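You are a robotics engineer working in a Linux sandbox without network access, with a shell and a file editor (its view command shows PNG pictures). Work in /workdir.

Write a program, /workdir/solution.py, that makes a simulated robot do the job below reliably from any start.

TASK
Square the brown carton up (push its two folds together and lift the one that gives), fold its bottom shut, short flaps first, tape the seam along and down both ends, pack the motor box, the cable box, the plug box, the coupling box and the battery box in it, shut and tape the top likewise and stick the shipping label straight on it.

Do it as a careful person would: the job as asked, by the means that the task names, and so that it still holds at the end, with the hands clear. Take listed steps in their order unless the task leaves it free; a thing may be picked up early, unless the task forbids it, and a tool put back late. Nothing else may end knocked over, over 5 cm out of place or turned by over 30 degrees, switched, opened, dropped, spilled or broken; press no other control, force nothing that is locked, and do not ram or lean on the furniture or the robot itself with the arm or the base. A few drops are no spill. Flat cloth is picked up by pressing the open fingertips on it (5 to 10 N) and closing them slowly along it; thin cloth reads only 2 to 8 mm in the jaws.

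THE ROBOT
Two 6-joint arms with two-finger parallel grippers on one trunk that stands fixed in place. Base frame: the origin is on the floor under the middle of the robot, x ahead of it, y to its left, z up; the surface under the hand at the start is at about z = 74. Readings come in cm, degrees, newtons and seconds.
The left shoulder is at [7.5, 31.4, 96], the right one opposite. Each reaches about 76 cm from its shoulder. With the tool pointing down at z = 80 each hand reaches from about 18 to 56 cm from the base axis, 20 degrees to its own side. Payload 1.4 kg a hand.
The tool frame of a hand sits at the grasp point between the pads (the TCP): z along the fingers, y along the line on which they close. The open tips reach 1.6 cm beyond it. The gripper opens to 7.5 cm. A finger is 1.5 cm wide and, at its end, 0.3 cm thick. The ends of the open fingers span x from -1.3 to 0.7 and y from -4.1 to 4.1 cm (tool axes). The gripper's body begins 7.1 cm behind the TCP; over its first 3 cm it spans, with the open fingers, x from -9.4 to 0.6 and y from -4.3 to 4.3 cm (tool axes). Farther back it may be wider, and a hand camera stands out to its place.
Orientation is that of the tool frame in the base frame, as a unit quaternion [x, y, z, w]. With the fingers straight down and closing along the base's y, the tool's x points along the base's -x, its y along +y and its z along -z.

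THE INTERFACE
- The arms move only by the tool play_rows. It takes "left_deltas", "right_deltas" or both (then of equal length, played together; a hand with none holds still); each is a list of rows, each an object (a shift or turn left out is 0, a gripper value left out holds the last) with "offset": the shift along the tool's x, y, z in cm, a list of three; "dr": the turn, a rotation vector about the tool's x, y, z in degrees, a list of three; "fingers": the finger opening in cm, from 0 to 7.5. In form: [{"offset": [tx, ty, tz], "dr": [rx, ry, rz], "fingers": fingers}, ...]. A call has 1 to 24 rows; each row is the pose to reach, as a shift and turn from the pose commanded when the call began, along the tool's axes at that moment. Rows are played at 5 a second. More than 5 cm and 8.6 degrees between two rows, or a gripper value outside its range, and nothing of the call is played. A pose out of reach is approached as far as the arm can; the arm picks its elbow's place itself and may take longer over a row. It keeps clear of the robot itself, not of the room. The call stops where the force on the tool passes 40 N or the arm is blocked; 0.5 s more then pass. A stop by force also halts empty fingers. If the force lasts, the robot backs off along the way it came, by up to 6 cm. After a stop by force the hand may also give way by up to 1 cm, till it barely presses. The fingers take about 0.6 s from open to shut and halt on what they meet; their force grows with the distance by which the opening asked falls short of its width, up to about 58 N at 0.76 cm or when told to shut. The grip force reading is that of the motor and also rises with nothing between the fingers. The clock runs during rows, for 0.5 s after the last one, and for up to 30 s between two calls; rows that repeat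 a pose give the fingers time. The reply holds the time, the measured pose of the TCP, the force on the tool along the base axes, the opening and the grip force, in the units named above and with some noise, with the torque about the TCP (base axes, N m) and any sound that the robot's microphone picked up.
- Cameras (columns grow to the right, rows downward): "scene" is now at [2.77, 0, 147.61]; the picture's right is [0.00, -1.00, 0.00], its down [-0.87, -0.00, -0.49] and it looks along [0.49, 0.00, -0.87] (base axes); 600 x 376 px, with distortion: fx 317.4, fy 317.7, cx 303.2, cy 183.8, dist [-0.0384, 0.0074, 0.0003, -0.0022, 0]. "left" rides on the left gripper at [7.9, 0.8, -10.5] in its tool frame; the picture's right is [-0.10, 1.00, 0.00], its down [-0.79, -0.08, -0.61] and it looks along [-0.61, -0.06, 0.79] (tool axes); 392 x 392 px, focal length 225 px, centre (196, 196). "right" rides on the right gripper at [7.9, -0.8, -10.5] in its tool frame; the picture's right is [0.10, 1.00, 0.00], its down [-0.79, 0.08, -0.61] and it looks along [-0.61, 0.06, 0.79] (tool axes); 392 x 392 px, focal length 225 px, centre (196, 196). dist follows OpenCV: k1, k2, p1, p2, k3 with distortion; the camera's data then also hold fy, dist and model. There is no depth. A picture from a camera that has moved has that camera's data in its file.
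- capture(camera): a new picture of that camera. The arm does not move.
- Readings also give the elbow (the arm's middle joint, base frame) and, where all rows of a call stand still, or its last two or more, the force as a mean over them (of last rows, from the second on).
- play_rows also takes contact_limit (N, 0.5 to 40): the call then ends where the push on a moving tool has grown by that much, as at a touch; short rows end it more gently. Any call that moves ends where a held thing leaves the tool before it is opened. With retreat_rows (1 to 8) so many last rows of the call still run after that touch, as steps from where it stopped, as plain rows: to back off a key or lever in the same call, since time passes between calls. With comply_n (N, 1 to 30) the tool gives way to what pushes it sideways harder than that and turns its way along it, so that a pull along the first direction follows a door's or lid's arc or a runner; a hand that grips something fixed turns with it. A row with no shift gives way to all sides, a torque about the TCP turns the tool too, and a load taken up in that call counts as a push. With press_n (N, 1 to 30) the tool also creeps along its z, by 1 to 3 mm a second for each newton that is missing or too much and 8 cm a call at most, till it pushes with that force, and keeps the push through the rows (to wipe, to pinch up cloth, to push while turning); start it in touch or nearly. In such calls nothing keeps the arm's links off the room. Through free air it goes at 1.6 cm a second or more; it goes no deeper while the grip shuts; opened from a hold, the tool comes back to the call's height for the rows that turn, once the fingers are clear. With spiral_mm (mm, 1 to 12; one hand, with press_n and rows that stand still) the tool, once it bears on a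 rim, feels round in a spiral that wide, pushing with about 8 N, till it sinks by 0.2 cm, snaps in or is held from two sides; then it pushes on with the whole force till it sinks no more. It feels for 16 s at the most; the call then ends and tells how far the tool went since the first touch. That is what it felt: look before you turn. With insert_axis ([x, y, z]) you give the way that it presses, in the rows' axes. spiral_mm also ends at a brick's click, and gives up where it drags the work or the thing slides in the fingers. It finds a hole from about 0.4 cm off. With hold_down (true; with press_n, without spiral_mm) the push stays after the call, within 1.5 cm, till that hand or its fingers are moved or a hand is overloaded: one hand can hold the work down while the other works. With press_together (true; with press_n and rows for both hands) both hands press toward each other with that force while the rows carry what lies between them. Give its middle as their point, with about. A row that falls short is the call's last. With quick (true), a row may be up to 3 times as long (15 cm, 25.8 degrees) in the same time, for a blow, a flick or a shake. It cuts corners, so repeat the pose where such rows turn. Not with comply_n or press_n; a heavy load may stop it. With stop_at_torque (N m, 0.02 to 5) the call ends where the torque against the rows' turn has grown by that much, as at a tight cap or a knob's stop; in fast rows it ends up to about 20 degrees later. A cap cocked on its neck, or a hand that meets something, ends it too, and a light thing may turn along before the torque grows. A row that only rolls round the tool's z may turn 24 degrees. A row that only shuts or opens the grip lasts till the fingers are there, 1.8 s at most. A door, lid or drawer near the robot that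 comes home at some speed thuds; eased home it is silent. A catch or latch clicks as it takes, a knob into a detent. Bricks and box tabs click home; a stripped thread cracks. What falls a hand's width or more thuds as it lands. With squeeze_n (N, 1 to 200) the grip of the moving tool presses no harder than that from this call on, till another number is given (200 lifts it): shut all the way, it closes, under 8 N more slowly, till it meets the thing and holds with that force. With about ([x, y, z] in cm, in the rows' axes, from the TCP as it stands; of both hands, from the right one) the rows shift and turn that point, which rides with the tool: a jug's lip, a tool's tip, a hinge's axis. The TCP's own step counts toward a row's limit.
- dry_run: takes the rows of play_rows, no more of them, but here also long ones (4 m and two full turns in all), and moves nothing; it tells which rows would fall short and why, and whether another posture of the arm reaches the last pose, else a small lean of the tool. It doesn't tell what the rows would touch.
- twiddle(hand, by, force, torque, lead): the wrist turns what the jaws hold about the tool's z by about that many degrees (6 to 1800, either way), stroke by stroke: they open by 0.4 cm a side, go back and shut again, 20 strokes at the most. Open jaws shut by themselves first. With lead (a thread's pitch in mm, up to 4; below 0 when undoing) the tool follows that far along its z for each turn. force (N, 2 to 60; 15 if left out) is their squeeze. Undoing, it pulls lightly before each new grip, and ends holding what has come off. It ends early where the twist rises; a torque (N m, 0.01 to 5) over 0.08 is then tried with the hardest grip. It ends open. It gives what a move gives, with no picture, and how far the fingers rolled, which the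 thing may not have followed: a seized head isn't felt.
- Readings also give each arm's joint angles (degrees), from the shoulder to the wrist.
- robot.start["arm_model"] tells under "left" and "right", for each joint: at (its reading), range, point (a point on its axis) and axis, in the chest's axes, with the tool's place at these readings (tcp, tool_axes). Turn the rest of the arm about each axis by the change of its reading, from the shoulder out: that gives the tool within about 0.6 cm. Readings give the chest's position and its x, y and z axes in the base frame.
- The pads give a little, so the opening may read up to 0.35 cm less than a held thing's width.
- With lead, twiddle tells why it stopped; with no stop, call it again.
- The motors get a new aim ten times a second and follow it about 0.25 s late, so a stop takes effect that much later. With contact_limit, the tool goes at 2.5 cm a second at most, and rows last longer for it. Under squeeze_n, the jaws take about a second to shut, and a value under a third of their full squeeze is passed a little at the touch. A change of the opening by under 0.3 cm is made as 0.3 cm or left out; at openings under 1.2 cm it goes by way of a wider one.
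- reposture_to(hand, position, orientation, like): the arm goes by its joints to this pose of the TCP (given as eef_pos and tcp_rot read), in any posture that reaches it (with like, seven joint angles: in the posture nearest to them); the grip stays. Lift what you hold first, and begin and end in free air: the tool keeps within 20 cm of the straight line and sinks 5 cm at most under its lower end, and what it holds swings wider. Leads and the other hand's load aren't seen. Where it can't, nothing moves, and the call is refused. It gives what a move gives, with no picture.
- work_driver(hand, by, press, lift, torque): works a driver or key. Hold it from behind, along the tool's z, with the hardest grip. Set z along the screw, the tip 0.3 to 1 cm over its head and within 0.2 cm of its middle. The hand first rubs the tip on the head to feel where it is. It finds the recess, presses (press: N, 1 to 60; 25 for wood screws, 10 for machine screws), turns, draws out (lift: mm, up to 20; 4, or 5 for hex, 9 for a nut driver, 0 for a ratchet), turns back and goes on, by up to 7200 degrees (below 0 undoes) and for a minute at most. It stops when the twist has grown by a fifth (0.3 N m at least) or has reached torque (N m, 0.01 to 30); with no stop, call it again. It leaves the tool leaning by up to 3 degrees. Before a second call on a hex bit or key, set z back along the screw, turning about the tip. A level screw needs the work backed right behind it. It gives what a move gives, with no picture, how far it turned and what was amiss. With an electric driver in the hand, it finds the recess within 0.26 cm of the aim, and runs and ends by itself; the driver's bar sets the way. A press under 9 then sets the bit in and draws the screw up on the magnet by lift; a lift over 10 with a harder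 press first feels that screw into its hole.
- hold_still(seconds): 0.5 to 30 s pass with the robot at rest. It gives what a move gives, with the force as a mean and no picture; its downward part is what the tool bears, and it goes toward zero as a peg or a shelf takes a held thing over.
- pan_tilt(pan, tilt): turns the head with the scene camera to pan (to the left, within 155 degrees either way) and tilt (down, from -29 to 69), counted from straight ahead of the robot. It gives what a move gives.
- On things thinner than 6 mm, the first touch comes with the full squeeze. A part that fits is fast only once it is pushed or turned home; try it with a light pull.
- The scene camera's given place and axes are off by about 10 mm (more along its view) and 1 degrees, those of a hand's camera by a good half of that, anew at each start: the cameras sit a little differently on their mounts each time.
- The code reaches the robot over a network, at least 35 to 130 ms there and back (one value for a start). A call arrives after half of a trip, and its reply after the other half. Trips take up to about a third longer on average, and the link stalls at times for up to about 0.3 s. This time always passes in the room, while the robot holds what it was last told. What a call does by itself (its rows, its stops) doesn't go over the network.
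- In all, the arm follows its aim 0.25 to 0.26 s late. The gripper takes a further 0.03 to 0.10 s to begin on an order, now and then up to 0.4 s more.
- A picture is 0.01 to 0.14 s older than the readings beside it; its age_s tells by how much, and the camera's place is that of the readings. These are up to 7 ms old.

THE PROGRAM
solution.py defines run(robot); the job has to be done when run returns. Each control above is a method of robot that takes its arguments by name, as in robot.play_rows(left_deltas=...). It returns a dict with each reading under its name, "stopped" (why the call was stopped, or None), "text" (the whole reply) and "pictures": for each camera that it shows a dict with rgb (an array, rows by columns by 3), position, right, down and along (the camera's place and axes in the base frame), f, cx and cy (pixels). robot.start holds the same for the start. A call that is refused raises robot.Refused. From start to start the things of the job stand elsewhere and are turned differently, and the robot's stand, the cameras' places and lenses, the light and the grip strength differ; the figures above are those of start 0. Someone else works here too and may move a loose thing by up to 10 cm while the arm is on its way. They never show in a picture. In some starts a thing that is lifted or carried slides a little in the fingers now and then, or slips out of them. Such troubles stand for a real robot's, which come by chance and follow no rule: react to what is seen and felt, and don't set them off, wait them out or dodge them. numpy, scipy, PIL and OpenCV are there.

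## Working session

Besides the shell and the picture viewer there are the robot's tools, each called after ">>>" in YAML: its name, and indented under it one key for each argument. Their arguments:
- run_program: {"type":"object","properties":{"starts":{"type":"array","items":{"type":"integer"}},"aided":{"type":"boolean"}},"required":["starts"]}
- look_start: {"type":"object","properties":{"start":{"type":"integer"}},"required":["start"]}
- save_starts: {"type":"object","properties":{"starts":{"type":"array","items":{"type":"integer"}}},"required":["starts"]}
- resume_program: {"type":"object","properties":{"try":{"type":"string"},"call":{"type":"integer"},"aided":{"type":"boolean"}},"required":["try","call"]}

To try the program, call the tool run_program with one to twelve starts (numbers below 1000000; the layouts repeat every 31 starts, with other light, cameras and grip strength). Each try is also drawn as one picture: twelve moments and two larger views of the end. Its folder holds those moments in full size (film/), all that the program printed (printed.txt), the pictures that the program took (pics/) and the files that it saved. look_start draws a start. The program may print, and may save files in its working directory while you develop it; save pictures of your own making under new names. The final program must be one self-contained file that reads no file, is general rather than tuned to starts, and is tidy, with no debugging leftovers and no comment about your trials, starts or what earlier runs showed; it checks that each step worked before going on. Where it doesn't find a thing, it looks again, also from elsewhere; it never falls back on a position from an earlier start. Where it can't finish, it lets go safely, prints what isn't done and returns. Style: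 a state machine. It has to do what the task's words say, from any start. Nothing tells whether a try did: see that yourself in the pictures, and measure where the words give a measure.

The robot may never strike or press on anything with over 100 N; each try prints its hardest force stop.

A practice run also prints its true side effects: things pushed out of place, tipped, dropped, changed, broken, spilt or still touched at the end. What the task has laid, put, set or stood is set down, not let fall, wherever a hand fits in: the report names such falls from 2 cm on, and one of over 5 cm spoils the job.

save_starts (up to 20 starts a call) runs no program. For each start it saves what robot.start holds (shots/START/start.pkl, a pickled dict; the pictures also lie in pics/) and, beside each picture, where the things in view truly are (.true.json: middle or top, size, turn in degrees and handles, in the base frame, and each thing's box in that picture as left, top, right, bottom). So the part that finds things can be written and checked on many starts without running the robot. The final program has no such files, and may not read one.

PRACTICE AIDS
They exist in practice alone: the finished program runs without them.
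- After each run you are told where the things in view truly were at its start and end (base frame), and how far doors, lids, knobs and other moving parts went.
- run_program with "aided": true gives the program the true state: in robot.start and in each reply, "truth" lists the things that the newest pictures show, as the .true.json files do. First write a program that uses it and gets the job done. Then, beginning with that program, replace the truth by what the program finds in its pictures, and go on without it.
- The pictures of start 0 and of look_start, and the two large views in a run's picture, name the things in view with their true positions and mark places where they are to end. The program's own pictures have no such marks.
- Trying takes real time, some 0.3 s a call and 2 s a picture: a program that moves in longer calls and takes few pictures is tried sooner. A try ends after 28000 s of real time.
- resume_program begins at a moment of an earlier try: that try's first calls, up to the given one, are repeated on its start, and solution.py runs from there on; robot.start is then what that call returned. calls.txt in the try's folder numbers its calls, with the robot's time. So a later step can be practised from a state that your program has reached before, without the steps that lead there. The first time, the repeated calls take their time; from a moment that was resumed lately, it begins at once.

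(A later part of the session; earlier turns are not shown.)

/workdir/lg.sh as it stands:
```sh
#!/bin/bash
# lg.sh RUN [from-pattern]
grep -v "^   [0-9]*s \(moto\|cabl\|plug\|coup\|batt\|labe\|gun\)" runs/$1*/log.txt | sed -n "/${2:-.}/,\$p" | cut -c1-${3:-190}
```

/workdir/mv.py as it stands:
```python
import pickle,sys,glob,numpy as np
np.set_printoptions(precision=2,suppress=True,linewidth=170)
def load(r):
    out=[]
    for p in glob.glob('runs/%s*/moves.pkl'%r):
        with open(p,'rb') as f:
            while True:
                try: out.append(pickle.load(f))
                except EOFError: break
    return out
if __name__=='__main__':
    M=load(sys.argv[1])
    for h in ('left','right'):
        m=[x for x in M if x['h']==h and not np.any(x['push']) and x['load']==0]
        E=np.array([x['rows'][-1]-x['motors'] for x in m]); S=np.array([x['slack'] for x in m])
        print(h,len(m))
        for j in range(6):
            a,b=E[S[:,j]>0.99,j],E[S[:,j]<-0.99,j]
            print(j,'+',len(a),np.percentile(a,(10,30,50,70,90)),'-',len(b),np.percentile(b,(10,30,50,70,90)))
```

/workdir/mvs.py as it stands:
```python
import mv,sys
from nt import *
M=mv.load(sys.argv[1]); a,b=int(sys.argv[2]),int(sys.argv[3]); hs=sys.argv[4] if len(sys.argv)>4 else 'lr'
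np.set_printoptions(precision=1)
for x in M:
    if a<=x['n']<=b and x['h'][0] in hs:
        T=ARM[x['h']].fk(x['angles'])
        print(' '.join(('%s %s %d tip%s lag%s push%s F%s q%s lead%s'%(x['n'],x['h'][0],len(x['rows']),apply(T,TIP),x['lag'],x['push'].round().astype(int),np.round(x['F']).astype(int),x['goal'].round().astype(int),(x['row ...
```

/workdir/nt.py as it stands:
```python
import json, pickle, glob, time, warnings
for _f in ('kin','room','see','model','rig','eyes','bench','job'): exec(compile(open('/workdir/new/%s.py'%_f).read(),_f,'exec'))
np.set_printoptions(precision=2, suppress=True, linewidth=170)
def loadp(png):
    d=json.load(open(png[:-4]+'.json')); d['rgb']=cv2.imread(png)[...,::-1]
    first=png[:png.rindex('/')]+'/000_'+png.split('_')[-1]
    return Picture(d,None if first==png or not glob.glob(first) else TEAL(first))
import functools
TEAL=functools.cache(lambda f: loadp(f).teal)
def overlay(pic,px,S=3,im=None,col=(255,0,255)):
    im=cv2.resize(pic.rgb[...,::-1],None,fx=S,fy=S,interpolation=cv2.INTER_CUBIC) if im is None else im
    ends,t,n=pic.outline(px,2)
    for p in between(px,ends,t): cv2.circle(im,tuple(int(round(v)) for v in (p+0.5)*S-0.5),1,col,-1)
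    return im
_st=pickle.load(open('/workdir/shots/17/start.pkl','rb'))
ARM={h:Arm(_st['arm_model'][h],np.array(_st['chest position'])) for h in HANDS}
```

>>> run_program:
  starts: [62,63,64,65,66,67,68,69,70,78]

```text
start 62: the program ran to its end; ended at 1340 s after 741 calls; force stops 0; side effects: none; picture: runs/138_start62/film.png
truly, at the start (base frame, cm): brown carton middle [35.4, 5.1, 74.2], turned -76.0 degrees; motor box middle [27.3, 29.6, 76.1], turned 139.0 degrees; brown carton inside top [31.1, 4.0, 82.8], turned -76.0 degrees; cable box middle [40.1, 25.1, 75.8], turned -92.0 degrees; plug box middle [61.6, 6.8, 75.6], turned 144.0 degrees; coupling box middle [52.8, 30.6, 76.0], turned -119.0 degrees; battery box middle [55.6, 18.6, 75.3], turned 78.0 degrees; shipping label middle [74.9, -43.0, 81.5], turned -65.0 degrees; brown carton back bottom flap middle [30.5, -13.7, 75.2], turned to 0.0 degrees (shut 90.0, open 0.0); brown carton back wall middle [39.6, -11.4, 75.2], turned to 178.0 degrees (shut 90.0, open 0.0); brown carton front bottom flap middle [26.3, 2.8, 74.2], turned to 0.0 degrees (shut 90.0, open 0.0); brown carton left wall middle [34.5, 8.5, 74.9], turned to 2.0 degrees (shut 90.0, open 0.0); brown carton left top flap middle [43.3, 10.7, 74.9], turned to 0.0 degrees (shut 90.0, open 0.0); brown carton left bottom flap middle [25.8, 6.3, 74.9], turned to 0.0 degrees (shut 90.0, open 0.0); brown carton back top flap middle [48.7, -9.0, 75.2], turned to 0.0 degrees (shut 90.0, open 0.0); brown carton front top flap middle [44.5, 7.4, 74.2], turned to 0.0 degrees (shut 90.0, open 0.0)
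truly, at the end (base frame, cm): brown carton middle [51.9, -5.5, 79.2], turned -159.0 degrees; shipping label middle [49.4, -0.5, 84.6], turned -69.0 degrees; red tape gun middle [50.2, -42.3, 76.9], turned 32.0 degrees
truly, parts that move: brown carton back bottom flap turns from 90 (shut) to 0 (open) degrees: 0 at the start, 0 to 90.1 on the way, 90 at the end; brown carton back wall turns from 90 (shut) to 0 (open) degrees: 178 at the start, 45 to 178 on the way, 89.6 at the end; brown carton front bottom flap turns from 90 (shut) to 0 (open) degrees: 0 at the start, 0 to 90.4 on the way, 90 at the end; brown carton left wall turns from 90 (shut) to 0 (open) degrees: 2 at the start, 2 to 135 on the way, 90.4 at the end; brown carton left top flap turns from 90 (shut) to 0 (open) degrees: 0 at the start, -0.2 to 121.1 on the way, 89.8 at the end; brown carton left bottom flap turns from 90 (shut) to 0 (open) degrees: 0 at the start, 0 to 156.8 on the way, 89.7 at the end; brown carton back top flap turns from 90 (shut) to 0 (open) degrees: 0 at the start, 0 to 90.3 on the way, 89.5 at the end; brown carton front top flap turns from 90 (shut) to 0 (open) degrees: 0 at the start, 0 to 90.3 on the way, 90.1 at the end
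1/1 calibrate; 56/97 survey; 60/101 stage_gun; 81/130 clear; 98/154 clear; 121/186 clear; 140/214 clear; 160/244 clear; 181/275 clear; 184/279 slide; 193/295 clear; 196/300 square; 212/336 turn_over; 230/372 bottom_short; 243/402 bottom_long; 279/483 tape_bottom; 334/598 turn_upright; 358/654 pack; 394/715 pack; 411/741 pack; 438/782 pack; 462/820 pack; Could not pack the boxes: the fingers have missed the coupling.
477/845 pack; 497/870 pack; 526/913 pack; 557/961 top_short; 567/988 top_long; 591/1038 tape_top; 661/1185 label; 704/1274 rub_label; 720/1310 return_gun; The carton is packed, taped and labelled.

start 63: the program ran to its end; ended at 1325 s after 683 calls; force stops 0; side effects: none; picture: runs/138_start63/film.png
truly, at the start (base frame, cm): brown carton middle [32.0, 8.1, 74.2], turned -65.0 degrees; motor box middle [36.8, 47.3, 76.1], turned 42.0 degrees; brown carton inside top [28.0, 6.2, 82.8], turned -65.0 degrees; cable box middle [59.9, 19.9, 75.8], turned 18.0 degrees; plug box middle [49.3, 43.7, 75.6], turned 51.0 degrees; coupling box middle [38.1, 34.2, 76.0], turned -124.0 degrees; battery box middle [47.3, 25.8, 75.3], turned -122.0 degrees; shipping label middle [64.1, -33.0, 81.5], turned -90.0 degrees; brown carton front bottom flap middle [23.5, 4.1, 74.2], turned to 0.0 degrees (shut 90.0, open 0.0); brown carton left bottom flap middle [22.4, 7.5, 74.9], turned to 0.0 degrees (shut 90.0, open 0.0); brown carton left wall middle [30.5, 11.3, 74.9], turned to 2.0 degrees (shut 90.0, open 0.0); brown carton back bottom flap middle [30.7, -11.3, 75.2], turned to 0.0 degrees (shut 90.0, open 0.0); brown carton back wall middle [39.2, -7.3, 75.2], turned to 178.0 degrees (shut 90.0, open 0.0); brown carton front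 top flap middle [40.5, 12.1, 74.2], turned to 0.0 degrees (shut 90.0, open 0.0); brown carton left top flap middle [38.7, 15.1, 74.9], turned to 0.0 degrees (shut 90.0, open 0.0); brown carton back top flap middle [47.7, -3.3, 75.2], turned to 0.0 degrees (shut 90.0, open 0.0)
truly, at the end (base frame, cm): brown carton middle [51.6, -5.2, 79.2], turned -160.0 degrees; shipping label middle [49.6, -0.8, 84.5], turned -72.0 degrees; red tape gun middle [41.3, -34.0, 76.9], turned -6.0 degrees
truly, parts that move: brown carton front bottom flap turns from 90 (shut) to 0 (open) degrees: 0 at the start, -1.5 to 90.4 on the way, 90 at the end; brown carton left bottom flap turns from 90 (shut) to 0 (open) degrees: 0 at the start, 0 to 157 on the way, 89.7 at the end; brown carton left wall turns from 90 (shut) to 0 (open) degrees: 2 at the start, 2 to 135 on the way, 90.9 at the end; brown carton back bottom flap turns from 90 (shut) to 0 (open) degrees: 0 at the start, -1.6 to 90.4 on the way, 90 at the end; brown carton back wall turns from 90 (shut) to 0 (open) degrees: 178 at the start, 45 to 178 on the way, 89.1 at the end; brown carton front top flap turns from 90 (shut) to 0 (open) degrees: 0 at the start, -0.1 to 90.3 on the way, 90.1 at the end; brown carton left top flap turns from 90 (shut) to 0 (open) degrees: 0 at the start, 0 to 120.9 on the way, 89.9 at the end; brown carton back top flap turns from 90 (shut) to 0 (open) degrees: 0 at the start, 0 to 90.3 on the way, 89.8 at the end
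1/2 calibrate; 58/108 survey; 62/112 stage_gun; 80/138 clear; 100/170 clear; 119/203 clear; 122/206 slide; 134/229 clear; 137/234 square; 153/270 turn_over; 167/303 bottom_short; 178/330 bottom_long; 216/413 tape_bottom; 271/530 turn_upright; 295/586 pack; 329/647 pack; 355/690 pack; 373/716 pack; 394/749 pack; 417/788 pack; 438/826 top_short; 448/852 top_long; 470/900 tape_top; Could not tape the top: the tape does not cover the whole seam.
536/1036 tape_top; 593/1149 label; 648/1261 rub_label; 662/1296 return_gun; The carton is packed, taped and labelled.

start 64: the program ran to its end; ended at 1212 s after 640 calls; force stops 0; side effects: none; picture: runs/138_start64/film.png
truly, at the start (base frame, cm): brown carton middle [39.1, -0.8, 74.2], turned -94.0 degrees; motor box middle [37.0, 40.0, 76.1], turned 100.0 degrees; brown carton inside top [34.6, -0.5, 82.8], turned -94.0 degrees; cable box middle [37.5, 25.2, 75.8], turned 104.0 degrees; plug box middle [65.6, 19.0, 75.6], turned -58.0 degrees; coupling box middle [60.8, 7.0, 76.0], turned -154.0 degrees; battery box middle [61.8, 29.9, 75.3], turned 89.0 degrees; shipping label middle [64.5, -38.0, 81.5], turned -90.0 degrees; brown carton front bottom flap middle [29.7, -0.2, 74.2], turned to 0.0 degrees (shut 90.0, open 0.0); brown carton left bottom flap middle [30.4, 3.3, 74.9], turned to 0.0 degrees (shut 90.0, open 0.0); brown carton back bottom flap middle [28.6, -17.1, 75.2], turned to 0.0 degrees (shut 90.0, open 0.0); brown carton left wall middle [39.3, 2.7, 74.9], turned to 2.0 degrees (shut 90.0, open 0.0); brown carton back wall middle [38.0, -17.7, 75.2], turned to 178.0 degrees (shut 90.0, open 0.0); brown carton front top flap middle [48.5, -1.4, 74.2], turned to 0.0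 degrees (shut 90.0, open 0.0); brown carton left top flap middle [48.3, 2.1, 74.9], turned to 0.0 degrees (shut 90.0, open 0.0); brown carton back top flap middle [47.3, -18.4, 75.2], turned to 0.0 degrees (shut 90.0, open 0.0)
truly, at the end (base frame, cm): brown carton middle [51.8, -5.3, 79.2], turned -158.0 degrees; shipping label middle [49.6, -0.5, 84.6], turned -69.0 degrees; red tape gun middle [41.0, -40.4, 76.9], turned 10.0 degrees
truly, parts that move: brown carton front bottom flap turns from 90 (shut) to 0 (open) degrees: 0 at the start, 0 to 90.4 on the way, 90 at the end; brown carton left bottom flap turns from 90 (shut) to 0 (open) degrees: 0 at the start, 0 to 157.8 on the way, 89.7 at the end; brown carton back bottom flap turns from 90 (shut) to 0 (open) degrees: 0 at the start, 0 to 90.4 on the way, 90 at the end; brown carton left wall turns from 90 (shut) to 0 (open) degrees: 2 at the start, 2 to 135 on the way, 89.5 at the end; brown carton back wall turns from 90 (shut) to 0 (open) degrees: 178 at the start, 45 to 178 on the way, 90.5 at the end; brown carton front top flap turns from 90 (shut) to 0 (open) degrees: 0 at the start, 0 to 90.3 on the way, 90.1 at the end; brown carton left top flap turns from 90 (shut) to 0 (open) degrees: 0 at the start, -0.4 to 120.8 on the way, 89.9 at the end; brown carton back top flap turns from 90 (shut) to 0 (open) degrees: 0 at the start, 0 to 90.3 on the way, 90.1 at the end
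1/2 calibrate; 57/103 survey; 61/107 stage_gun; 80/134 clear; 97/160 clear; 118/188 clear; 139/221 clear; 158/250 clear; 161/256 square; 175/290 turn_over; 191/325 bottom_short; 202/352 bottom_long; 237/432 tape_bottom; 296/553 turn_upright; 319/608 pack; 351/667 pack; 377/708 pack; 402/750 pack; 435/798 pack; 461/840 top_short; 471/867 top_long; 494/916 tape_top; 564/1062 label; 606/1150 rub_label; 620/1185 return_gun; The carton is packed, taped and labelled.

start 65: the program ran to its end; ended at 1187 s after 633 calls; force stops 0; side effects: none; picture: runs/138_start65/film.png
truly, at the start (base frame, cm): brown carton middle [42.8, 0.9, 74.2], turned -64.0 degrees; motor box middle [40.8, 30.3, 76.1], turned -101.0 degrees; brown carton inside top [38.8, -1.0, 82.8], turned -64.0 degrees; cable box middle [62.9, 32.6, 75.8], turned -74.0 degrees; plug box middle [30.2, 24.2, 75.6], turned -97.0 degrees; coupling box middle [72.7, -1.3, 76.0], turned 117.0 degrees; battery box middle [64.2, 14.8, 75.3], turned -124.0 degrees; brown carton front bottom flap middle [34.3, -3.2, 74.2], turned to 0.0 degrees (shut 90.0, open 0.0); brown carton back bottom flap middle [41.8, -18.5, 75.2], turned to 0.0 degrees (shut 90.0, open 0.0); brown carton left bottom flap middle [33.2, 0.1, 74.9], turned to 0.0 degrees (shut 90.0, open 0.0); brown carton back wall middle [50.2, -14.4, 75.2], turned to 178.0 degrees (shut 90.0, open 0.0); brown carton left wall middle [41.2, 4.1, 74.9], turned to 2.0 degrees (shut 90.0, open 0.0); brown carton front top flap middle [51.2, 5.0, 74.2], turned to 0.0 degrees (shut 90.0, open 0.0); brown carton left top flap middle [49.3, 8.0, 74.9], turned to 0.0 degrees (shut 90.0, open 0.0); brown carton back top flap middle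 [58.7, -10.2, 75.2], turned to 0.0 degrees (shut 90.0, open 0.0); red tape gun middle [45.5, -42.9, 76.9], turned 5.0 degrees
truly, at the end (base frame, cm): brown carton middle [51.8, -5.2, 79.2], turned -159.0 degrees; shipping label middle [49.6, -1.1, 84.5], turned -69.0 degrees; red tape gun middle [45.7, -42.9, 76.9], turned 5.0 degrees
truly, parts that move: brown carton front bottom flap turns from 90 (shut) to 0 (open) degrees: 0 at the start, -1.5 to 90.4 on the way, 90 at the end; brown carton back bottom flap turns from 90 (shut) to 0 (open) degrees: 0 at the start, -1.5 to 90.3 on the way, 90 at the end; brown carton left bottom flap turns from 90 (shut) to 0 (open) degrees: 0 at the start, 0 to 158.3 on the way, 89.7 at the end; brown carton back wall turns from 90 (shut) to 0 (open) degrees: 178 at the start, 45 to 178 on the way, 91 at the end; brown carton left wall turns from 90 (shut) to 0 (open) degrees: 2 at the start, 2 to 135 on the way, 89 at the end; brown carton front top flap turns from 90 (shut) to 0 (open) degrees: 0 at the start, 0 to 90.3 on the way, 90.1 at the end; brown carton left top flap turns from 90 (shut) to 0 (open) degrees: 0 at the start, 0 to 121.9 on the way, 89.9 at the end; brown carton back top flap turns from 90 (shut) to 0 (open) degrees: 0 at the start, 0 to 90.3 on the way, 89.9 at the end
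1/2 calibrate; 58/105 survey; 62/109 stage_gun; 86/140 clear; 107/166 clear; 130/198 clear; 137/211 clear; 146/230 clear; 155/249 clear; 177/284 clear; 180/288 slide; 187/304 clear; 190/309 square; 202/340 turn_over; 221/377 bottom_short; 232/404 bottom_long; 252/456 tape_bottom; 310/574 turn_upright; 331/626 pack; 355/661 pack; 382/704 pack; 404/742 pack; 426/779 pack; 447/815 top_short; 460/844 top_long; 483/893 tape_top; 557/1043 label; 601/1128 rub_label; 616/1163 return_gun; The carton is packed, taped and labelled.

start 66: the program ran to its end; ended at 121 s after 69 calls; force stops 0; side effects: none; picture: runs/138_start66/film.png
truly, at the start (base frame, cm): brown carton middle [48.9, -4.8, 74.2], turned -104.0 degrees; motor box middle [52.5, 30.9, 76.1], turned -37.0 degrees; brown carton inside top [44.6, -3.7, 82.8], turned -104.0 degrees; cable box middle [71.6, 4.0, 75.8], turned 166.0 degrees; plug box middle [71.5, 19.3, 75.6], turned -166.0 degrees; coupling box middle [43.9, 15.3, 76.0], turned -162.0 degrees; battery box middle [60.0, 20.5, 75.3], turned -16.0 degrees; brown carton back bottom flap middle [35.5, -18.9, 75.2], turned to 0.0 degrees (shut 90.0, open 0.0); brown carton back wall middle [44.6, -21.2, 75.2], turned to 178.0 degrees (shut 90.0, open 0.0); brown carton front bottom flap middle [39.8, -2.4, 74.2], turned to 0.0 degrees (shut 90.0, open 0.0); brown carton left bottom flap middle [41.0, 0.9, 74.9], turned to 0.0 degrees (shut 90.0, open 0.0); brown carton back top flap middle [53.7, -23.6, 75.2], turned to 0.0 degrees (shut 90.0, open 0.0); brown carton left wall middle [49.7, -1.4, 74.9], turned to 2.0 degrees (shut 90.0, open 0.0); brown carton front top flap middle [58.0, -7.1, 74.2], turned to 0.0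 degrees (shut 90.0, open 0.0); brown carton left top flap middle [58.5, -3.6, 74.9], turned to 0.0 degrees (shut 90.0, open 0.0); red tape gun middle [50.0, -44.0, 76.9], turned 1.0 degrees
truly, at the end (base frame, cm): brown carton middle [48.9, -4.8, 74.2], turned -104.0 degrees; motor box middle [52.5, 30.9, 76.1], turned -37.0 degrees; brown carton inside top [44.6, -3.7, 82.8], turned -104.0 degrees; cable box middle [71.6, 4.0, 75.8], turned 166.0 degrees; plug box middle [71.5, 19.3, 75.6], turned -166.0 degrees; coupling box middle [43.9, 15.3, 76.0], turned -162.0 degrees; battery box middle [60.0, 20.5, 75.3], turned -16.0 degrees; shipping label middle [78.3, -35.9, 81.5], turned -92.0 degrees; red tape gun middle [50.0, -44.0, 76.9], turned 1.0 degrees; brown carton back bottom flap middle [35.5, -18.9, 75.2], turned to 0.0 degrees (shut 90.0, open 0.0); brown carton back wall middle [44.6, -21.2, 75.2], turned to 178.0 degrees (shut 90.0, open 0.0)
truly, parts that move: brown carton back bottom flap turns from 90 (shut) to 0 (open) degrees: 0 at the start, 0 to 0 on the way, 0 at the end; brown carton back wall turns from 90 (shut) to 0 (open) degrees: 178 at the start, 178 to 178 on the way, 178 at the end; brown carton front bottom flap turns from 90 (shut) to 0 (open) degrees: 0 at the start, 0 to 0 on the way, 0 at the end; brown carton left bottom flap turns from 90 (shut) to 0 (open) degrees: 0 at the start, 0 to 0 on the way, 0 at the end; brown carton back top flap turns from 90 (shut) to 0 (open) degrees: 0 at the start, 0 to 0 on the way, 0 at the end; brown carton left wall turns from 90 (shut) to 0 (open) degrees: 2 at the start, 2 to 2 on the way, 2 at the end; brown carton front top flap turns from 90 (shut) to 0 (open) degrees: 0 at the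 start, 0 to 0 on the way, 0 at the end; brown carton left top flap turns from 90 (shut) to 0 (open) degrees: 0 at the start, 0 to 0 on the way, 0 at the end
1/1 calibrate; 33/58 survey; Could not find the things: the motor is not to be seen.
   !! call 38 stopped: stopped in row 21 (left hand): the arm was blocked (forearm on something outside); the commanded pose is now the measured one
   !! call 40 short {'left': (array([-54.,  24.,   0.,  59.,  90.,  84., -12.]), array([ 27.2,  57.9, 104.4]))}
   !! call 42 short {'left': (array([-54.,  24.,   0.,  59.,  90.,  84., -12.]), array([ 27.2,  57.9, 104.4]))}
43/74 survey; Could not find the things: the motor is not to be seen.
53/92 survey; Could not find the things: the motor is not to be seen.
61/107 survey; Could not find the things: the motor is not to be seen.
69/121 survey;

start 67: the program ran to its end; ended at 689 s after 406 calls; force stops 0; side effects: none; picture: runs/138_start67/film.png
truly, at the start (base frame, cm): motor box middle [29.4, 34.7, 76.1], turned 141.0 degrees; brown carton inside top [41.8, -5.0, 82.8], turned -72.0 degrees; cable box middle [43.1, 36.5, 75.8], turned -53.0 degrees; plug box middle [46.1, 23.4, 75.6], turned 46.0 degrees; coupling box middle [61.2, 18.5, 76.0], turned -121.0 degrees; battery box middle [65.6, 9.7, 75.3], turned -130.0 degrees; brown carton left bottom flap middle [36.4, -3.1, 74.9], turned to 0.0 degrees (shut 90.0, open 0.0); brown carton front bottom flap middle [37.1, -6.6, 74.2], turned to 0.0 degrees (shut 90.0, open 0.0); brown carton back bottom flap middle [42.3, -22.7, 75.2], turned to 0.0 degrees (shut 90.0, open 0.0); brown carton left wall middle [44.9, -0.3, 74.9], turned to 2.0 degrees (shut 90.0, open 0.0); brown carton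 back wall middle [51.2, -19.8, 75.2], turned to 178.0 degrees (shut 90.0, open 0.0); brown carton left top flap middle [53.5, 2.4, 74.9], turned to 0.0 degrees (shut 90.0, open 0.0); brown carton front top flap middle [54.9, -0.8, 74.2], turned to 0.0 degrees (shut 90.0, open 0.0); brown carton back top flap middle [60.2, -16.9, 75.2], turned to 0.0 degrees (shut 90.0, open 0.0)
truly, at the end (base frame, cm): brown carton middle [45.6, -3.8, 87.6], turned -45.0 degrees; motor box middle [29.4, 34.7, 76.1], turned 141.0 degrees; cable box middle [43.1, 36.5, 75.8], turned -53.0 degrees; plug box middle [59.8, 33.5, 75.6], turned 4.0 degrees; coupling box middle [55.3, 43.9, 76.0], turned -73.0 degrees; battery box middle [31.3, 46.7, 75.3], turned -116.0 degrees; shipping label middle [69.2, -41.6, 81.5], turned -75.0 degrees; red tape gun middle [46.0, -52.7, 76.9], turned 34.0 degrees
truly, parts that move: brown carton left bottom flap turns from 90 (shut) to 0 (open) degrees: 0 at the start, 0 to 157.4 on the way, 92 at the end; brown carton front bottom flap turns from 90 (shut) to 0 (open) degrees: 0 at the start, 0 to 90.5 on the way, 52.2 at the end; brown carton back bottom flap turns from 90 (shut) to 0 (open) degrees: 0 at the start, 0 to 88.7 on the way, 51.9 at the end; brown carton left wall turns from 90 (shut) to 0 (open) degrees: 2 at the start, 2 to 135 on the way, 87.7 at the end; brown carton back wall turns from 90 (shut) to 0 (open) degrees: 178 at the start, 45 to 178 on the way, 92.3 at the end; brown carton left top flap turns from 90 (shut) to 0 (open) degrees: 0 at the start, 0 to 0 on the way, 0 at the end; brown carton front top flap turns from 90 (shut) to 0 (open) degrees: 0 at the start, -0.2 to 2.2 on the way, 1.2 at the end; brown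 carton back top flap turns from 90 (shut) to 0 (open) degrees: 0 at the start, -0.6 to 1.7 on the way, 0.6 at the end
1/1 calibrate; 57/97 survey; 61/100 stage_gun; 81/127 clear;    !! call 88 stopped: stopped in row 6 (left hand): the held thing left the tool; the commanded pose is now the measured one
Could not make room for the carton: a move was cut short (stopped in row 6 (left hand): the held thing left the tool; the commanded pose is now the measured one).
98/150 clear; 118/175 clear; 138/204 clear; 158/235 clear; 161/240 slide; 171/258 clear; 174/263 square; 192/301 turn_over; 208/335 bottom_short; 221/364 bottom_long; 262/448 tape_bottom;    !! call 287 stopped: stopped in row 2 (right hand): the arm was blocked; the commanded pose is now the measured one
Could not tape the bottom: a move was cut short (stopped in row 2 (right hand): the arm was blocked; the commanded pose is now the measured one).
309/525 tape_bottom; Could not tape the bottom: the flaps do not lie flat.
349/591 tape_bottom;    !! call 397 stopped: stopped in row 9 (right hand): the arm was blocked; the commanded pose is now the measured one
Could not tape the bottom: a move was cut short (stopped in row 9 (right hand): the arm was blocked; the commanded pose is now the measured one).
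406/689 tape_bottom;

start 68: the program ran to its end; ended at 1186 s after 629 calls; force stops 0; side effects: none; picture: runs/138_start68/film.png
truly, at the start (base frame, cm): motor box middle [24.7, 21.5, 76.1], turned -89.0 degrees; brown carton inside top [35.8, -3.4, 82.8], turned -111.0 degrees; cable box middle [46.9, 39.6, 75.8], turned -160.0 degrees; plug box middle [60.1, 17.3, 75.6], turned 178.0 degrees; coupling box middle [40.8, 19.8, 76.0], turned -10.0 degrees; battery box middle [48.8, 18.6, 75.3], turned -134.0 degrees; shipping label middle [66.8, -37.1, 81.5], turned -82.0 degrees; brown carton front bottom flap middle [31.2, -1.6, 74.2], turned to 0.0 degrees (shut 90.0, open 0.0); brown carton left bottom flap middle [32.8, 1.5, 74.9], turned to 0.0 degrees (shut 90.0, open 0.0); brown carton back bottom flap middle [25.2, -17.5, 75.2], turned to 0.0 degrees (shut 90.0, open 0.0); brown carton left wall middle [41.2, -1.6, 74.9], turned to 2.0 degrees (shut 90.0, open 0.0); brown carton back wall middle [34.0, -20.8, 75.2], turned to 178.0 degrees (shut 90.0, open 0.0); brown carton front top flap middle [48.8, -8.2, 74.2], turned to 0.0 degrees (shut 90.0, open 0.0); brown carton left top flap middle [49.6, -4.8, 74.9], turned to 0.0 degrees (shut 90.0, open 0.0); brown carton back top flap middle [42.8, -24.1, 75.2], turned to 0.0 degrees (shut 90.0, open 0.0)
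truly, at the end (base frame, cm): brown carton middle [51.6, -5.0, 79.2], turned -158.0 degrees; shipping label middle [49.4, -0.5, 84.5], turned -69.0 degrees; red tape gun middle [40.7, -44.7, 76.9], turned -14.0 degrees
truly, parts that move: brown carton front bottom flap turns from 90 (shut) to 0 (open) degrees: 0 at the start, -1.5 to 90.4 on the way, 90 at the end; brown carton left bottom flap turns from 90 (shut) to 0 (open) degrees: 0 at the start, 0 to 156.5 on the way, 89.7 at the end; brown carton back bottom flap turns from 90 (shut) to 0 (open) degrees: 0 at the start, -1.6 to 90.4 on the way, 90 at the end; brown carton left wall turns from 90 (shut) to 0 (open) degrees: 2 at the start, 2 to 135 on the way, 89.6 at the end; brown carton back wall turns from 90 (shut) to 0 (open) degrees: 178 at the start, 45 to 178 on the way, 90.4 at the end; brown carton front top flap turns from 90 (shut) to 0 (open) degrees: 0 at the start, 0 to 90.3 on the way, 90.1 at the end; brown carton left top flap turns from 90 (shut) to 0 (open) degrees: 0 at the start, 0 to 121.6 on the way, 89.9 at the end; brown carton back top flap turns from 90 (shut) to 0 (open) degrees: 0 at the start, 0 to 90.3 on the way, 89.7 at the end
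1/2 calibrate; 57/98 survey; 61/102 stage_gun; 81/128 clear; 98/157 clear; 116/182 clear; Could not make room for the carton: the fingers have missed the battery.
131/208 clear; 147/232 clear; 167/260 clear; 170/265 slide; 177/280 clear; 180/285 square; 194/318 turn_over; 210/351 bottom_short; 221/378 bottom_long; 256/456 tape_bottom; 311/570 turn_upright; 330/620 pack; 350/651 pack; 376/692 pack; 413/756 pack; 433/791 pack; 454/828 top_short; 465/856 top_long; 490/906 tape_top; 558/1046 label; 597/1128 rub_label; 611/1162 return_gun; The carton is packed, taped and labelled.

start 69: the program ran to its end; ended at 1211 s after 628 calls; force stops 0; side effects: none; picture: runs/138_start69/film.png
truly, at the start (base frame, cm): motor box middle [30.9, 48.3, 76.1], turned 88.0 degrees; brown carton inside top [45.6, 12.5, 82.8], turned -105.0 degrees; cable box middle [42.6, 48.2, 75.8], turned -124.0 degrees; plug box middle [70.8, 36.2, 75.6], turned 92.0 degrees; coupling box middle [72.4, 18.5, 76.0], turned 102.0 degrees; battery box middle [64.1, 27.1, 75.3], turned 130.0 degrees; shipping label middle [71.2, -26.2, 81.5], turned -102.0 degrees; brown carton back bottom flap middle [36.5, -2.7, 75.2], turned to 0.0 degrees (shut 90.0, open 0.0); brown carton left bottom flap middle [42.1, 17.0, 74.9], turned to 0.0 degrees (shut 90.0, open 0.0); brown carton back wall middle [45.6, -5.1, 75.2], turned to 178.0 degrees (shut 90.0, open 0.0); brown carton front bottom flap middle [40.8, 13.7, 74.2], turned to 0.0 degrees (shut 90.0, open 0.0); brown carton left wall middle [50.8, 14.7, 74.9], turned to 2.0 degrees (shut 90.0, open 0.0); brown carton back top flap middle [54.6, -7.5, 75.2], turned to 0.0 degrees (shut 90.0, open 0.0); brown carton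 left top flap middle [59.5, 12.5, 74.9], turned to 0.0 degrees (shut 90.0, open 0.0); brown carton front top flap middle [59.0, 9.0, 74.2], turned to 0.0 degrees (shut 90.0, open 0.0); red tape gun middle [48.3, -33.2, 76.9], turned 5.0 degrees
truly, at the end (base frame, cm): brown carton middle [51.9, -4.6, 79.2], turned -156.0 degrees; shipping label middle [49.6, -0.5, 84.5], turned -66.0 degrees; red tape gun middle [48.6, -32.9, 76.9], turned 5.0 degrees
truly, parts that move: brown carton back bottom flap turns from 90 (shut) to 0 (open) degrees: 0 at the start, 0 to 90.3 on the way, 90 at the end; brown carton left bottom flap turns from 90 (shut) to 0 (open) degrees: 0 at the start, -0.2 to 157.3 on the way, 89.7 at the end; brown carton back wall turns from 90 (shut) to 0 (open) degrees: 178 at the start, 45 to 178 on the way, 92.3 at the end; brown carton front bottom flap turns from 90 (shut) to 0 (open) degrees: 0 at the start, 0 to 90.3 on the way, 90 at the end; brown carton left wall turns from 90 (shut) to 0 (open) degrees: 2 at the start, 2 to 135 on the way, 87.7 at the end; brown carton back top flap turns from 90 (shut) to 0 (open) degrees: 0 at the start, -0.8 to 90.3 on the way, 90.1 at the end; brown carton left top flap turns from 90 (shut) to 0 (open) degrees: 0 at the start, 0 to 122.5 on the way, 89.9 at the end; brown carton front top flap turns from 90 (shut) to 0 (open) degrees: 0 at the start, -0.1 to 90.3 on the way, 90.1 at the end
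1/1 calibrate; 56/98 survey; 60/101 stage_gun; 78/127 clear; 100/156 clear; 107/170 clear; 117/188 clear; 137/222 clear; 140/226 slide; 151/246 clear; 154/251 square; 166/283 turn_over; 181/316 bottom_short; 184/321 true_up; 203/357 bottom_short; 214/384 bottom_long; 251/466 tape_bottom; 308/584 turn_upright; 329/637 pack; 352/674 pack; 375/713 pack; 395/745 pack; 419/782 pack; 442/821 pack; 460/855 top_short; 474/888 top_long; 497/937 tape_top; 562/1076 label; 596/1151 rub_label; 610/1185 return_gun; The carton is packed, taped and labelled.

start 70: the program ran to its end; ended at 1313 s after 704 calls; force stops 0; side effects: none; picture: runs/138_start70/film.png
truly, at the start (base frame, cm): brown carton middle [39.0, 6.6, 74.2], turned -106.0 degrees; motor box middle [29.1, 29.6, 76.1], turned 160.0 degrees; brown carton inside top [34.7, 7.8, 82.8], turned -106.0 degrees; cable box middle [67.8, 25.8, 75.8], turned -84.0 degrees; plug box middle [59.4, -5.2, 75.6], turned -7.0 degrees; coupling box middle [49.8, 42.5, 76.0], turned -170.0 degrees; battery box middle [57.9, 31.5, 75.3], turned 56.0 degrees; shipping label middle [69.3, -35.2, 81.5], turned -76.0 degrees; brown carton back bottom flap middle [25.4, -7.2, 75.2], turned to 0.0 degrees (shut 90.0, open 0.0); brown carton back wall middle [34.4, -9.8, 75.2], turned to 178.0 degrees (shut 90.0, open 0.0); brown carton front bottom flap middle [30.0, 9.1, 74.2], turned to 0.0 degrees (shut 90.0, open 0.0); brown carton left bottom flap middle [31.3, 12.4, 74.9], turned to 0.0 degrees (shut 90.0, open 0.0); brown carton back top flap middle [43.4, -12.3, 75.2], turned to 0.0 degrees (shut 90.0, open 0.0); brown carton left wall middle [40.0, 9.9, 74.9], turned to 2.0 degrees (shut 90.0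, open 0.0); brown carton front top flap middle [48.0, 4.0, 74.2], turned to 0.0 degrees (shut 90.0, open 0.0); brown carton left top flap middle [48.6, 7.5, 74.9], turned to 0.0 degrees (shut 90.0, open 0.0)
truly, at the end (base frame, cm): brown carton middle [52.3, -5.2, 79.2], turned -156.0 degrees; shipping label middle [49.9, -0.7, 84.6], turned -66.0 degrees; red tape gun middle [46.9, -37.0, 76.9], turned -13.0 degrees
truly, parts that move: brown carton back bottom flap turns from 90 (shut) to 0 (open) degrees: 0 at the start, 0 to 90.3 on the way, 90 at the end; brown carton back wall turns from 90 (shut) to 0 (open) degrees: 178 at the start, 45 to 178 on the way, 92.3 at the end; brown carton front bottom flap turns from 90 (shut) to 0 (open) degrees: 0 at the start, 0 to 90.3 on the way, 90 at the end; brown carton left bottom flap turns from 90 (shut) to 0 (open) degrees: 0 at the start, 0 to 155.6 on the way, 89.7 at the end; brown carton back top flap turns from 90 (shut) to 0 (open) degrees: 0 at the start, 0 to 90.3 on the way, 90.1 at the end; brown carton left wall turns from 90 (shut) to 0 (open) degrees: 2 at the start, 2 to 135 on the way, 87.7 at the end; brown carton front top flap turns from 90 (shut) to 0 (open) degrees: 0 at the start, 0 to 90.3 on the way, 90.1 at the end; brown carton left top flap turns from 90 (shut) to 0 (open) degrees: 0 at the start, -0.1 to 122 on the way, 89.9 at the end
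1/2 calibrate; 55/97 survey; 59/101 stage_gun; 79/129 clear; 100/159 clear; 109/178 clear; 118/196 clear; 144/238 clear; 147/242 slide; 156/260 clear; 159/265 square; 171/296 turn_over; 187/331 bottom_short; 214/385 bottom_long; 254/470 tape_bottom; 315/593 turn_upright; 335/645 pack; 371/708 pack; 399/753 pack; 420/790 pack; 452/838 pack; Could not pack the boxes: the battery has slid in the fingers.
486/887 pack; 512/926 top_short; 526/959 top_long; 554/1013 tape_top; 627/1163 label; 674/1255 rub_label; 688/1290 return_gun; The carton is packed, taped and labelled.

start 78: the program ran to its end; ended at 782 s after 427 calls; force stops 0; side effects: none; picture: runs/138_start78/film.png
truly, at the start (base frame, cm): motor box middle [31.0, 13.9, 76.1], turned -120.0 degrees; brown carton inside top [37.2, -7.0, 82.8], turned -87.0 degrees; cable box middle [55.3, 35.9, 75.8], turned -81.0 degrees; plug box middle [68.0, 14.2, 75.6], turned -25.0 degrees; coupling box middle [38.8, 26.5, 76.0], turned 49.0 degrees; battery box middle [71.6, 4.3, 75.3], turned 24.0 degrees; shipping label middle [74.2, -45.5, 81.5], turned -98.0 degrees; brown carton front bottom flap middle [32.3, -7.2, 74.2], turned to 0.0 degrees (shut 90.0, open 0.0); brown carton left bottom flap middle [32.5, -3.7, 74.9], turned to 0.0 degrees (shut 90.0, open 0.0); brown carton back bottom flap middle [33.1, -24.2, 75.2], turned to 0.0 degrees (shut 90.0, open 0.0); brown carton left wall middle [41.5, -3.3, 74.9], turned to 2.0 degrees (shut 90.0, open 0.0); brown carton back wall middle [42.4, -23.8, 75.2], turned to 178.0 degrees (shut 90.0, open 0.0); brown carton front top flap middle [51.0, -6.4, 74.2], turned to 0.0 degrees (shut 90.0, open 0.0); brown carton left top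 flap middle [50.5, -2.9, 74.9], turned to 0.0 degrees (shut 90.0, open 0.0); brown carton back top flap middle [51.8, -23.3, 75.2], turned to 0.0 degrees (shut 90.0, open 0.0); red tape gun middle [48.3, -42.4, 76.9], turned 14.0 degrees
truly, at the end (base frame, cm): brown carton middle [40.8, -9.4, 87.6], turned -33.0 degrees; motor box middle [37.8, 39.8, 76.1], turned -163.0 degrees; cable box middle [55.3, 35.9, 75.8], turned -81.0 degrees; plug box middle [68.0, 16.8, 75.6], turned -26.0 degrees; coupling box middle [35.7, 29.3, 76.0], turned 89.0 degrees; battery box middle [57.3, 45.5, 75.3], turned -44.0 degrees; shipping label middle [74.2, -45.5, 81.5], turned -98.0 degrees; red tape gun middle [49.5, -55.0, 76.9], turned 35.0 degrees
truly, parts that move: brown carton front bottom flap turns from 90 (shut) to 0 (open) degrees: 0 at the start, -1.5 to 90.3 on the way, 52.4 at the end; brown carton left bottom flap turns from 90 (shut) to 0 (open) degrees: 0 at the start, 0 to 156.7 on the way, 91.3 at the end; brown carton back bottom flap turns from 90 (shut) to 0 (open) degrees: 0 at the start, -1.8 to 88.9 on the way, 51.5 at the end; brown carton left wall turns from 90 (shut) to 0 (open) degrees: 2 at the start, 2 to 135 on the way, 88.1 at the end; brown carton back wall turns from 90 (shut) to 0 (open) degrees: 178 at the start, 45 to 178 on the way, 91.9 at the end; brown carton front top flap turns from 90 (shut) to 0 (open) degrees: 0 at the start, -0.3 to 2.6 on the way, 2.2 at the end; brown carton left top flap turns from 90 (shut) to 0 (open) degrees: 0 at the start, 0 to 0 on the way, 0 at the end; brown carton back top flap turns from 90 (shut) to 0 (open) degrees: 0 at the start, -0.9 to 4 on the way, 1.1 at the end
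1/1 calibrate; 56/98 survey; 60/101 stage_gun; 79/128 clear; 99/157 clear; 116/182 clear; 127/202 clear; 139/224 clear; 165/263 clear; 176/285 clear; 180/294 slide; 187/308 clear; 190/313 square; 203/345 turn_over; 218/378 bottom_short; 229/406 bottom_long; 263/484 tape_bottom;    !! call 283 stopped: stopped in row 2 (right hand): the arm was blocked; the commanded pose is now the measured one
Could not tape the bottom: a move was cut short (stopped in row 2 (right hand): the arm was blocked; the commanded pose is now the measured one).
305/558 tape_bottom;    !! call 370 stopped: stopped in row 10 (right hand): the arm was blocked (hand on something outside); the commanded pose is now the measured one
Could not tape the bottom: a move was cut short (stopped in row 10 (right hand): the arm was blocked (hand on something outside); the commanded pose is now the measured one).
379/692 tape_bottom;    !! call 404 stopped: stopped in row 9 (right hand): the arm was blocked; the commanded pose is now the measured one
Could not tape the bottom: a move was cut short (stopped in row 9 (right hand): the arm was blocked; the commanded pose is now the measured one).
427/782 tape_bottom;
```

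```bash
cd /workdir; ./lg.sh 138_start67 " tape_bottom" 170 | head -40; python3 mvs.py 138_start67 276 292 lr;  ./lg.sh 138_start78 " tape_bottom" 170 | head -40; python3 mvs.py 138_start78 274 286 lr
```

```text
[262 t=448] tape_bottom cpu23
   264s carton [ 45  -2 -33  92  54  93  49  87]  q0.80
   265s carton [ 45  -2 -33  92  54  93  49  87]  q0.81
   270H gun(46 -52 35) q0.89
   284 held gun [ 0.7 -0.   0.7] [-0.1 -1.7  0. ] q0.92
   !! call 287 stopped: stopped in row 2 (right hand): the arm was blocked; the commanded pose is now the measured one
Could not tape the bottom: a move was cut short (stopped in row 2 (right hand): the arm was blocked; the commanded pose is now the measured one).
[309 t=525] tape_bottom cpu25
   310s carton [ 45  -3 -32  93  56  91  89  90]  q0.83
   311 taped [ 0. -0. -1. -1. -1. -1. 10. -0. -1. -2. -1.]
   312s carton [ 45  -3 -32  93  55  91  89  90]  q0.83
   313s carton [ 45  -3 -32  93  55  92  88  90]  q0.83
   315H gun(46 -52 34) q0.89
   327 held gun [ 0.2 -0.   0.3] [ 0.2 -1.4 -0.1] q0.88
Could not tape the bottom: the flaps do not lie flat.
[349 t=591] tape_bottom cpu28
   350s carton [ 46  -3 -33  93  55  92  97  90]  q0.78
   351 taped [-0. -0. -1.  0. -1. -0. -0. -2. -2. -1. -1.]
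   352s carton [ 46  -3 -32  93  55  92  97  90]  q0.78
   353s carton [ 46  -3 -32  93  55  93  97  90]  q0.78
   370s carton [ 49   1 -41  93  54  93  99  90]  q0.73
   375s carton [ 49   1 -42  93  57  93  99  90]  q0.70
   387s carton [ 47   0 -35  93  51  93  99  90]  q0.75
   !! call 397 stopped: stopped in row 9 (right hand): the arm was blocked; the commanded pose is now the measured one
Could not tape the bottom: a move was cut short (stopped in row 9 (right hand): the arm was blocked; the commanded pose is now the measured one).
[406 t=689] tape_bottom cpu33
276 r 6 tip[41.4 -55.6 74.1] lag[0.1 -0. -0.2] push[0 0 0] F[-3 0 5] q[-47 47 95 36 75 98] lead[0 1 2 -1 0 1]
277 r 6 tip[41.2 -56. 78.8] lag[0.3 0.1 -0.6] push[0 0 0] F[1 0 -8] q[-48 41 93 44 75 97] lead[-1 -4 -1 1 -3 0]
279 r 33 tip[61.3 -9.1 107.8] lag[-0. 0.8 -0.1] push[0 0 0] F[-10 -2 -8] q[ 8 28 75 9 43 -18] lead[0 -1 -3 -6 -2 -1]
279 l 33 tip[39.1 1.5 101.1] lag[-0.1 -0.3 0.3] push[0 0 0] F[-4 5 -4] q[42 11 87 47 95 7] lead[0 1 -1 1 -1 -1]
280 r 2 tip[61.2 -9.2 107.2] lag[-0.1 0.6 -0.7] push[0 0 0] F[10 2 -1] q[ 8 28 75 9 43 -18] lead[-1 -4 -1 -6 0 -1]
280 l 2 tip[39.2 1.6 100.9] lag[-0. -0.2 0.1] push[0 0 0] F[-1 -1 3] q[42 11 87 47 95 7] lead[0 1 1 -1 -1 -1]
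281 r 2 tip[61.4 -9.8 107.5] lag[0.1 0.1 -0.4] push[0 0 0] F[1 0 -8] q[ 8 28 75 9 43 -18] lead[-1 -4 -3 -3 1 1]
282 r 2 tip[61.3 -9.9 108. ] lag[-0.2 0. 0.1] push[0 0 0] F[2 1 -8] q[ 8 28 75 9 43 -18] lead[-1 -4 -3 -3 0 1]
282 l 2 tip[39.4 1.8 100.8] lag[0.2 -0. 0. ] push[0 0 0] F[-2 1 1] q[42 11 87 47 95 7] lead[0 1 1 -1 1 -1]
285 l 10 tip[39.4 2.3 92.8] lag[0.2 0.4 -0. ] push[ 0 0 -14] F[0 0 18] q[42 13 104 29 95 7] lead[0 5 4 7 -1 0]
286 r 3 tip[59.1 -9. 106.3] lag[-0.8 0. -1. ] push[0 0 0] F[11 1 -2] q[ 9 24 81 9 46 -19] lead[0 -4 -1 -3 1 -1]
288 l 2 tip[39.5 2.1 93.5] lag[0.3 0.3 0.7] push[ 0 0 -14] F[-2 1 4] q[42 13 104 29 95 7] lead[0 5 4 8 -1 0]
289 l 9 tip[41.6 0.7 104.6] lag[2.1 -1.4 7.1] push[0 0 0] F[0 0 -4] q[42 10 96 37 96 7] lead[0 6 -2 11 0 -1]
290 r 7 tip[61.8 -13.2 110.2] lag[1.3 0.4 1.3] push[0 0 0] F[-13 1 -9] q[ 4 30 67 23 42 -23] lead[-1 1 -3 0 -2 -2]
291 l 18 tip[27.2 47.6 90.3] lag[3.5 -3.5 -3.4] push[0 0 0] F[0 0 2] q[-50 0 110 60 90 0] lead[ 0 0 -10 13 14 -4]
[263 t=484] tape_bottom cpu27
   265s carton [ 45  -3 -32  90  52  90  47  87]  q0.86
   266s carton [ 45  -3 -32  90  52  89  47  87]  q0.86
   268H gun(49 -55 34) q0.90
   278 held gun [ 0.  -0.1  0.1] [-0.2 -2.8 -0.4] q0.85
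   !! call 283 stopped: stopped in row 2 (right hand): the arm was blocked; the commanded pose is now the measured one
Could not tape the bottom: a move was cut short (stopped in row 2 (right hand): the arm was blocked; the commanded pose is now the measured one).
[305 t=558] tape_bottom cpu29
   306s carton [ 45  -3 -32  92  55  90  93  90]  q0.83
   307 taped [-1. -0.  0. -1. -1. -0. -2. -1. -1. -0. -0.]
   308s carton [ 45  -3 -32  92  53  90  93  90]  q0.84
   309s carton [ 45  -3 -32  92  53  90  93  90]  q0.84
   326s carton [ 49   1 -40  93  54  91  95  90]  q0.81
   343s carton [ 48  -1 -41  93  53  91  96  90]  q0.81
   360s carton [ 49   1 -37  93  54  91  96  90]  q0.76
   365s carton [ 49   1 -38  93  55  92  97  90]  q0.75
   !! call 370 stopped: stopped in row 10 (right hand): the arm was blocked (hand on something outside); the commanded pose is now the measured one
Could not tape the bottom: a move was cut short (stopped in row 10 (right hand): the arm was blocked (hand on something outside); the commanded pose is now the measured o
[379 t=692] tape_bottom cpu36
   380s carton [ 54   3 -44  93  53  92  97  90]  q0.84
   381 taped [ -0.  -7.  -1.  -6.  -9. -10. -13.  -5.  -4.  -0.  -0.]
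   382s carton [ 54   3 -44  93  53  92  98  90]  q0.85
   383s carton [ 54   3 -44  93  53  92 100  90]  q0.85
   396s carton [ 45  -2 -33  93  52  92  99  90]  q0.83
   398H gun(49 -55 35) q0.90
   !! call 404 stopped: stopped in row 9 (right hand): the arm was blocked; the commanded pose is now the measured one
Could not tape the bottom: a move was cut short (stopped in row 9 (right hand): the arm was blocked; the commanded pose is now the measured one).
[427 t=782] tape_bottom cpu40
274 r 34 tip[61.6 -10.7 108.1] lag[0.3 0. 0. ] push[0 0 0] F[0 -1 -1] q[ 7 28 74 10 42 -19] lead[0 0 0 -6 -3 -2]
274 l 34 tip[39.6 0.6 101.3] lag[-0.1 -0.1 0.2] push[0 0 0] F[-4 6 -5] q[43 14 83 48 96 8] lead[0 1 -1 1 1 -1]
275 r 2 tip[61.3 -10.5 107.8] lag[-0.2 0.2 -0.3] push[0 0 0] F[-1 -1 -2] q[ 7 28 74 10 42 -19] lead[0 0 -1 -3 -2 -1]
276 r 2 tip[61.4 -10.5 108. ] lag[-0.1 0.1 -0. ] push[0 0 0] F[-11 -1 -8] q[ 7 28 74 10 42 -19] lead[0 0 -3 -3 -2 -1]
279 l 10 tip[39.6 0.7 93.1] lag[-0. 0. 0.] push[ 0 0 -14] F[2 -1 16] q[43 15 101 30 96 8] lead[0 4 4 6 0 0]
280 r 3 tip[59.5 -9.5 106.5] lag[-0.3 0.1 -0.3] push[0 0 0] F[11 2 -2] q[ 9 25 79 11 45 -20] lead[0 -4 0 -4 0 -1]
281 r 2 tip[59.7 -9.6 106.5] lag[0.2 -0. -0.3] push[0 0 0] F[12 0 -1] q[ 9 25 79 11 45 -20] lead[0 -4 0 -5 0 -1]
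282 r 2 tip[59.4 -9.7 106.5] lag[-0.3 -0.1 -0.2] push[0 0 0] F[0 0 -9] q[ 9 25 79 11 45 -20] lead[0 -4 -3 -3 -2 -1]
284 l 2 tip[39.8 0.5 93.8] lag[0.2 -0.1 0.8] push[ 0 0 -14] F[-2 2 3] q[43 15 101 30 96 8] lead[0 5 5 7 -1 0]
285 l 9 tip[41.7 -1. 105. ] lag[1.9 -1.5 7.2] push[0 0 0] F[1 2 -5] q[43 13 92 39 97 8] lead[0 5 -2 10 0 -1]
286 r 5 tip[62.2 -12.3 108.5] lag[1.4 0.2 1.1] push[0 0 0] F[-12 0 -9] q[ 5 31 67 21 43 -23] lead[0 1 -3 0 -2 -2]
```

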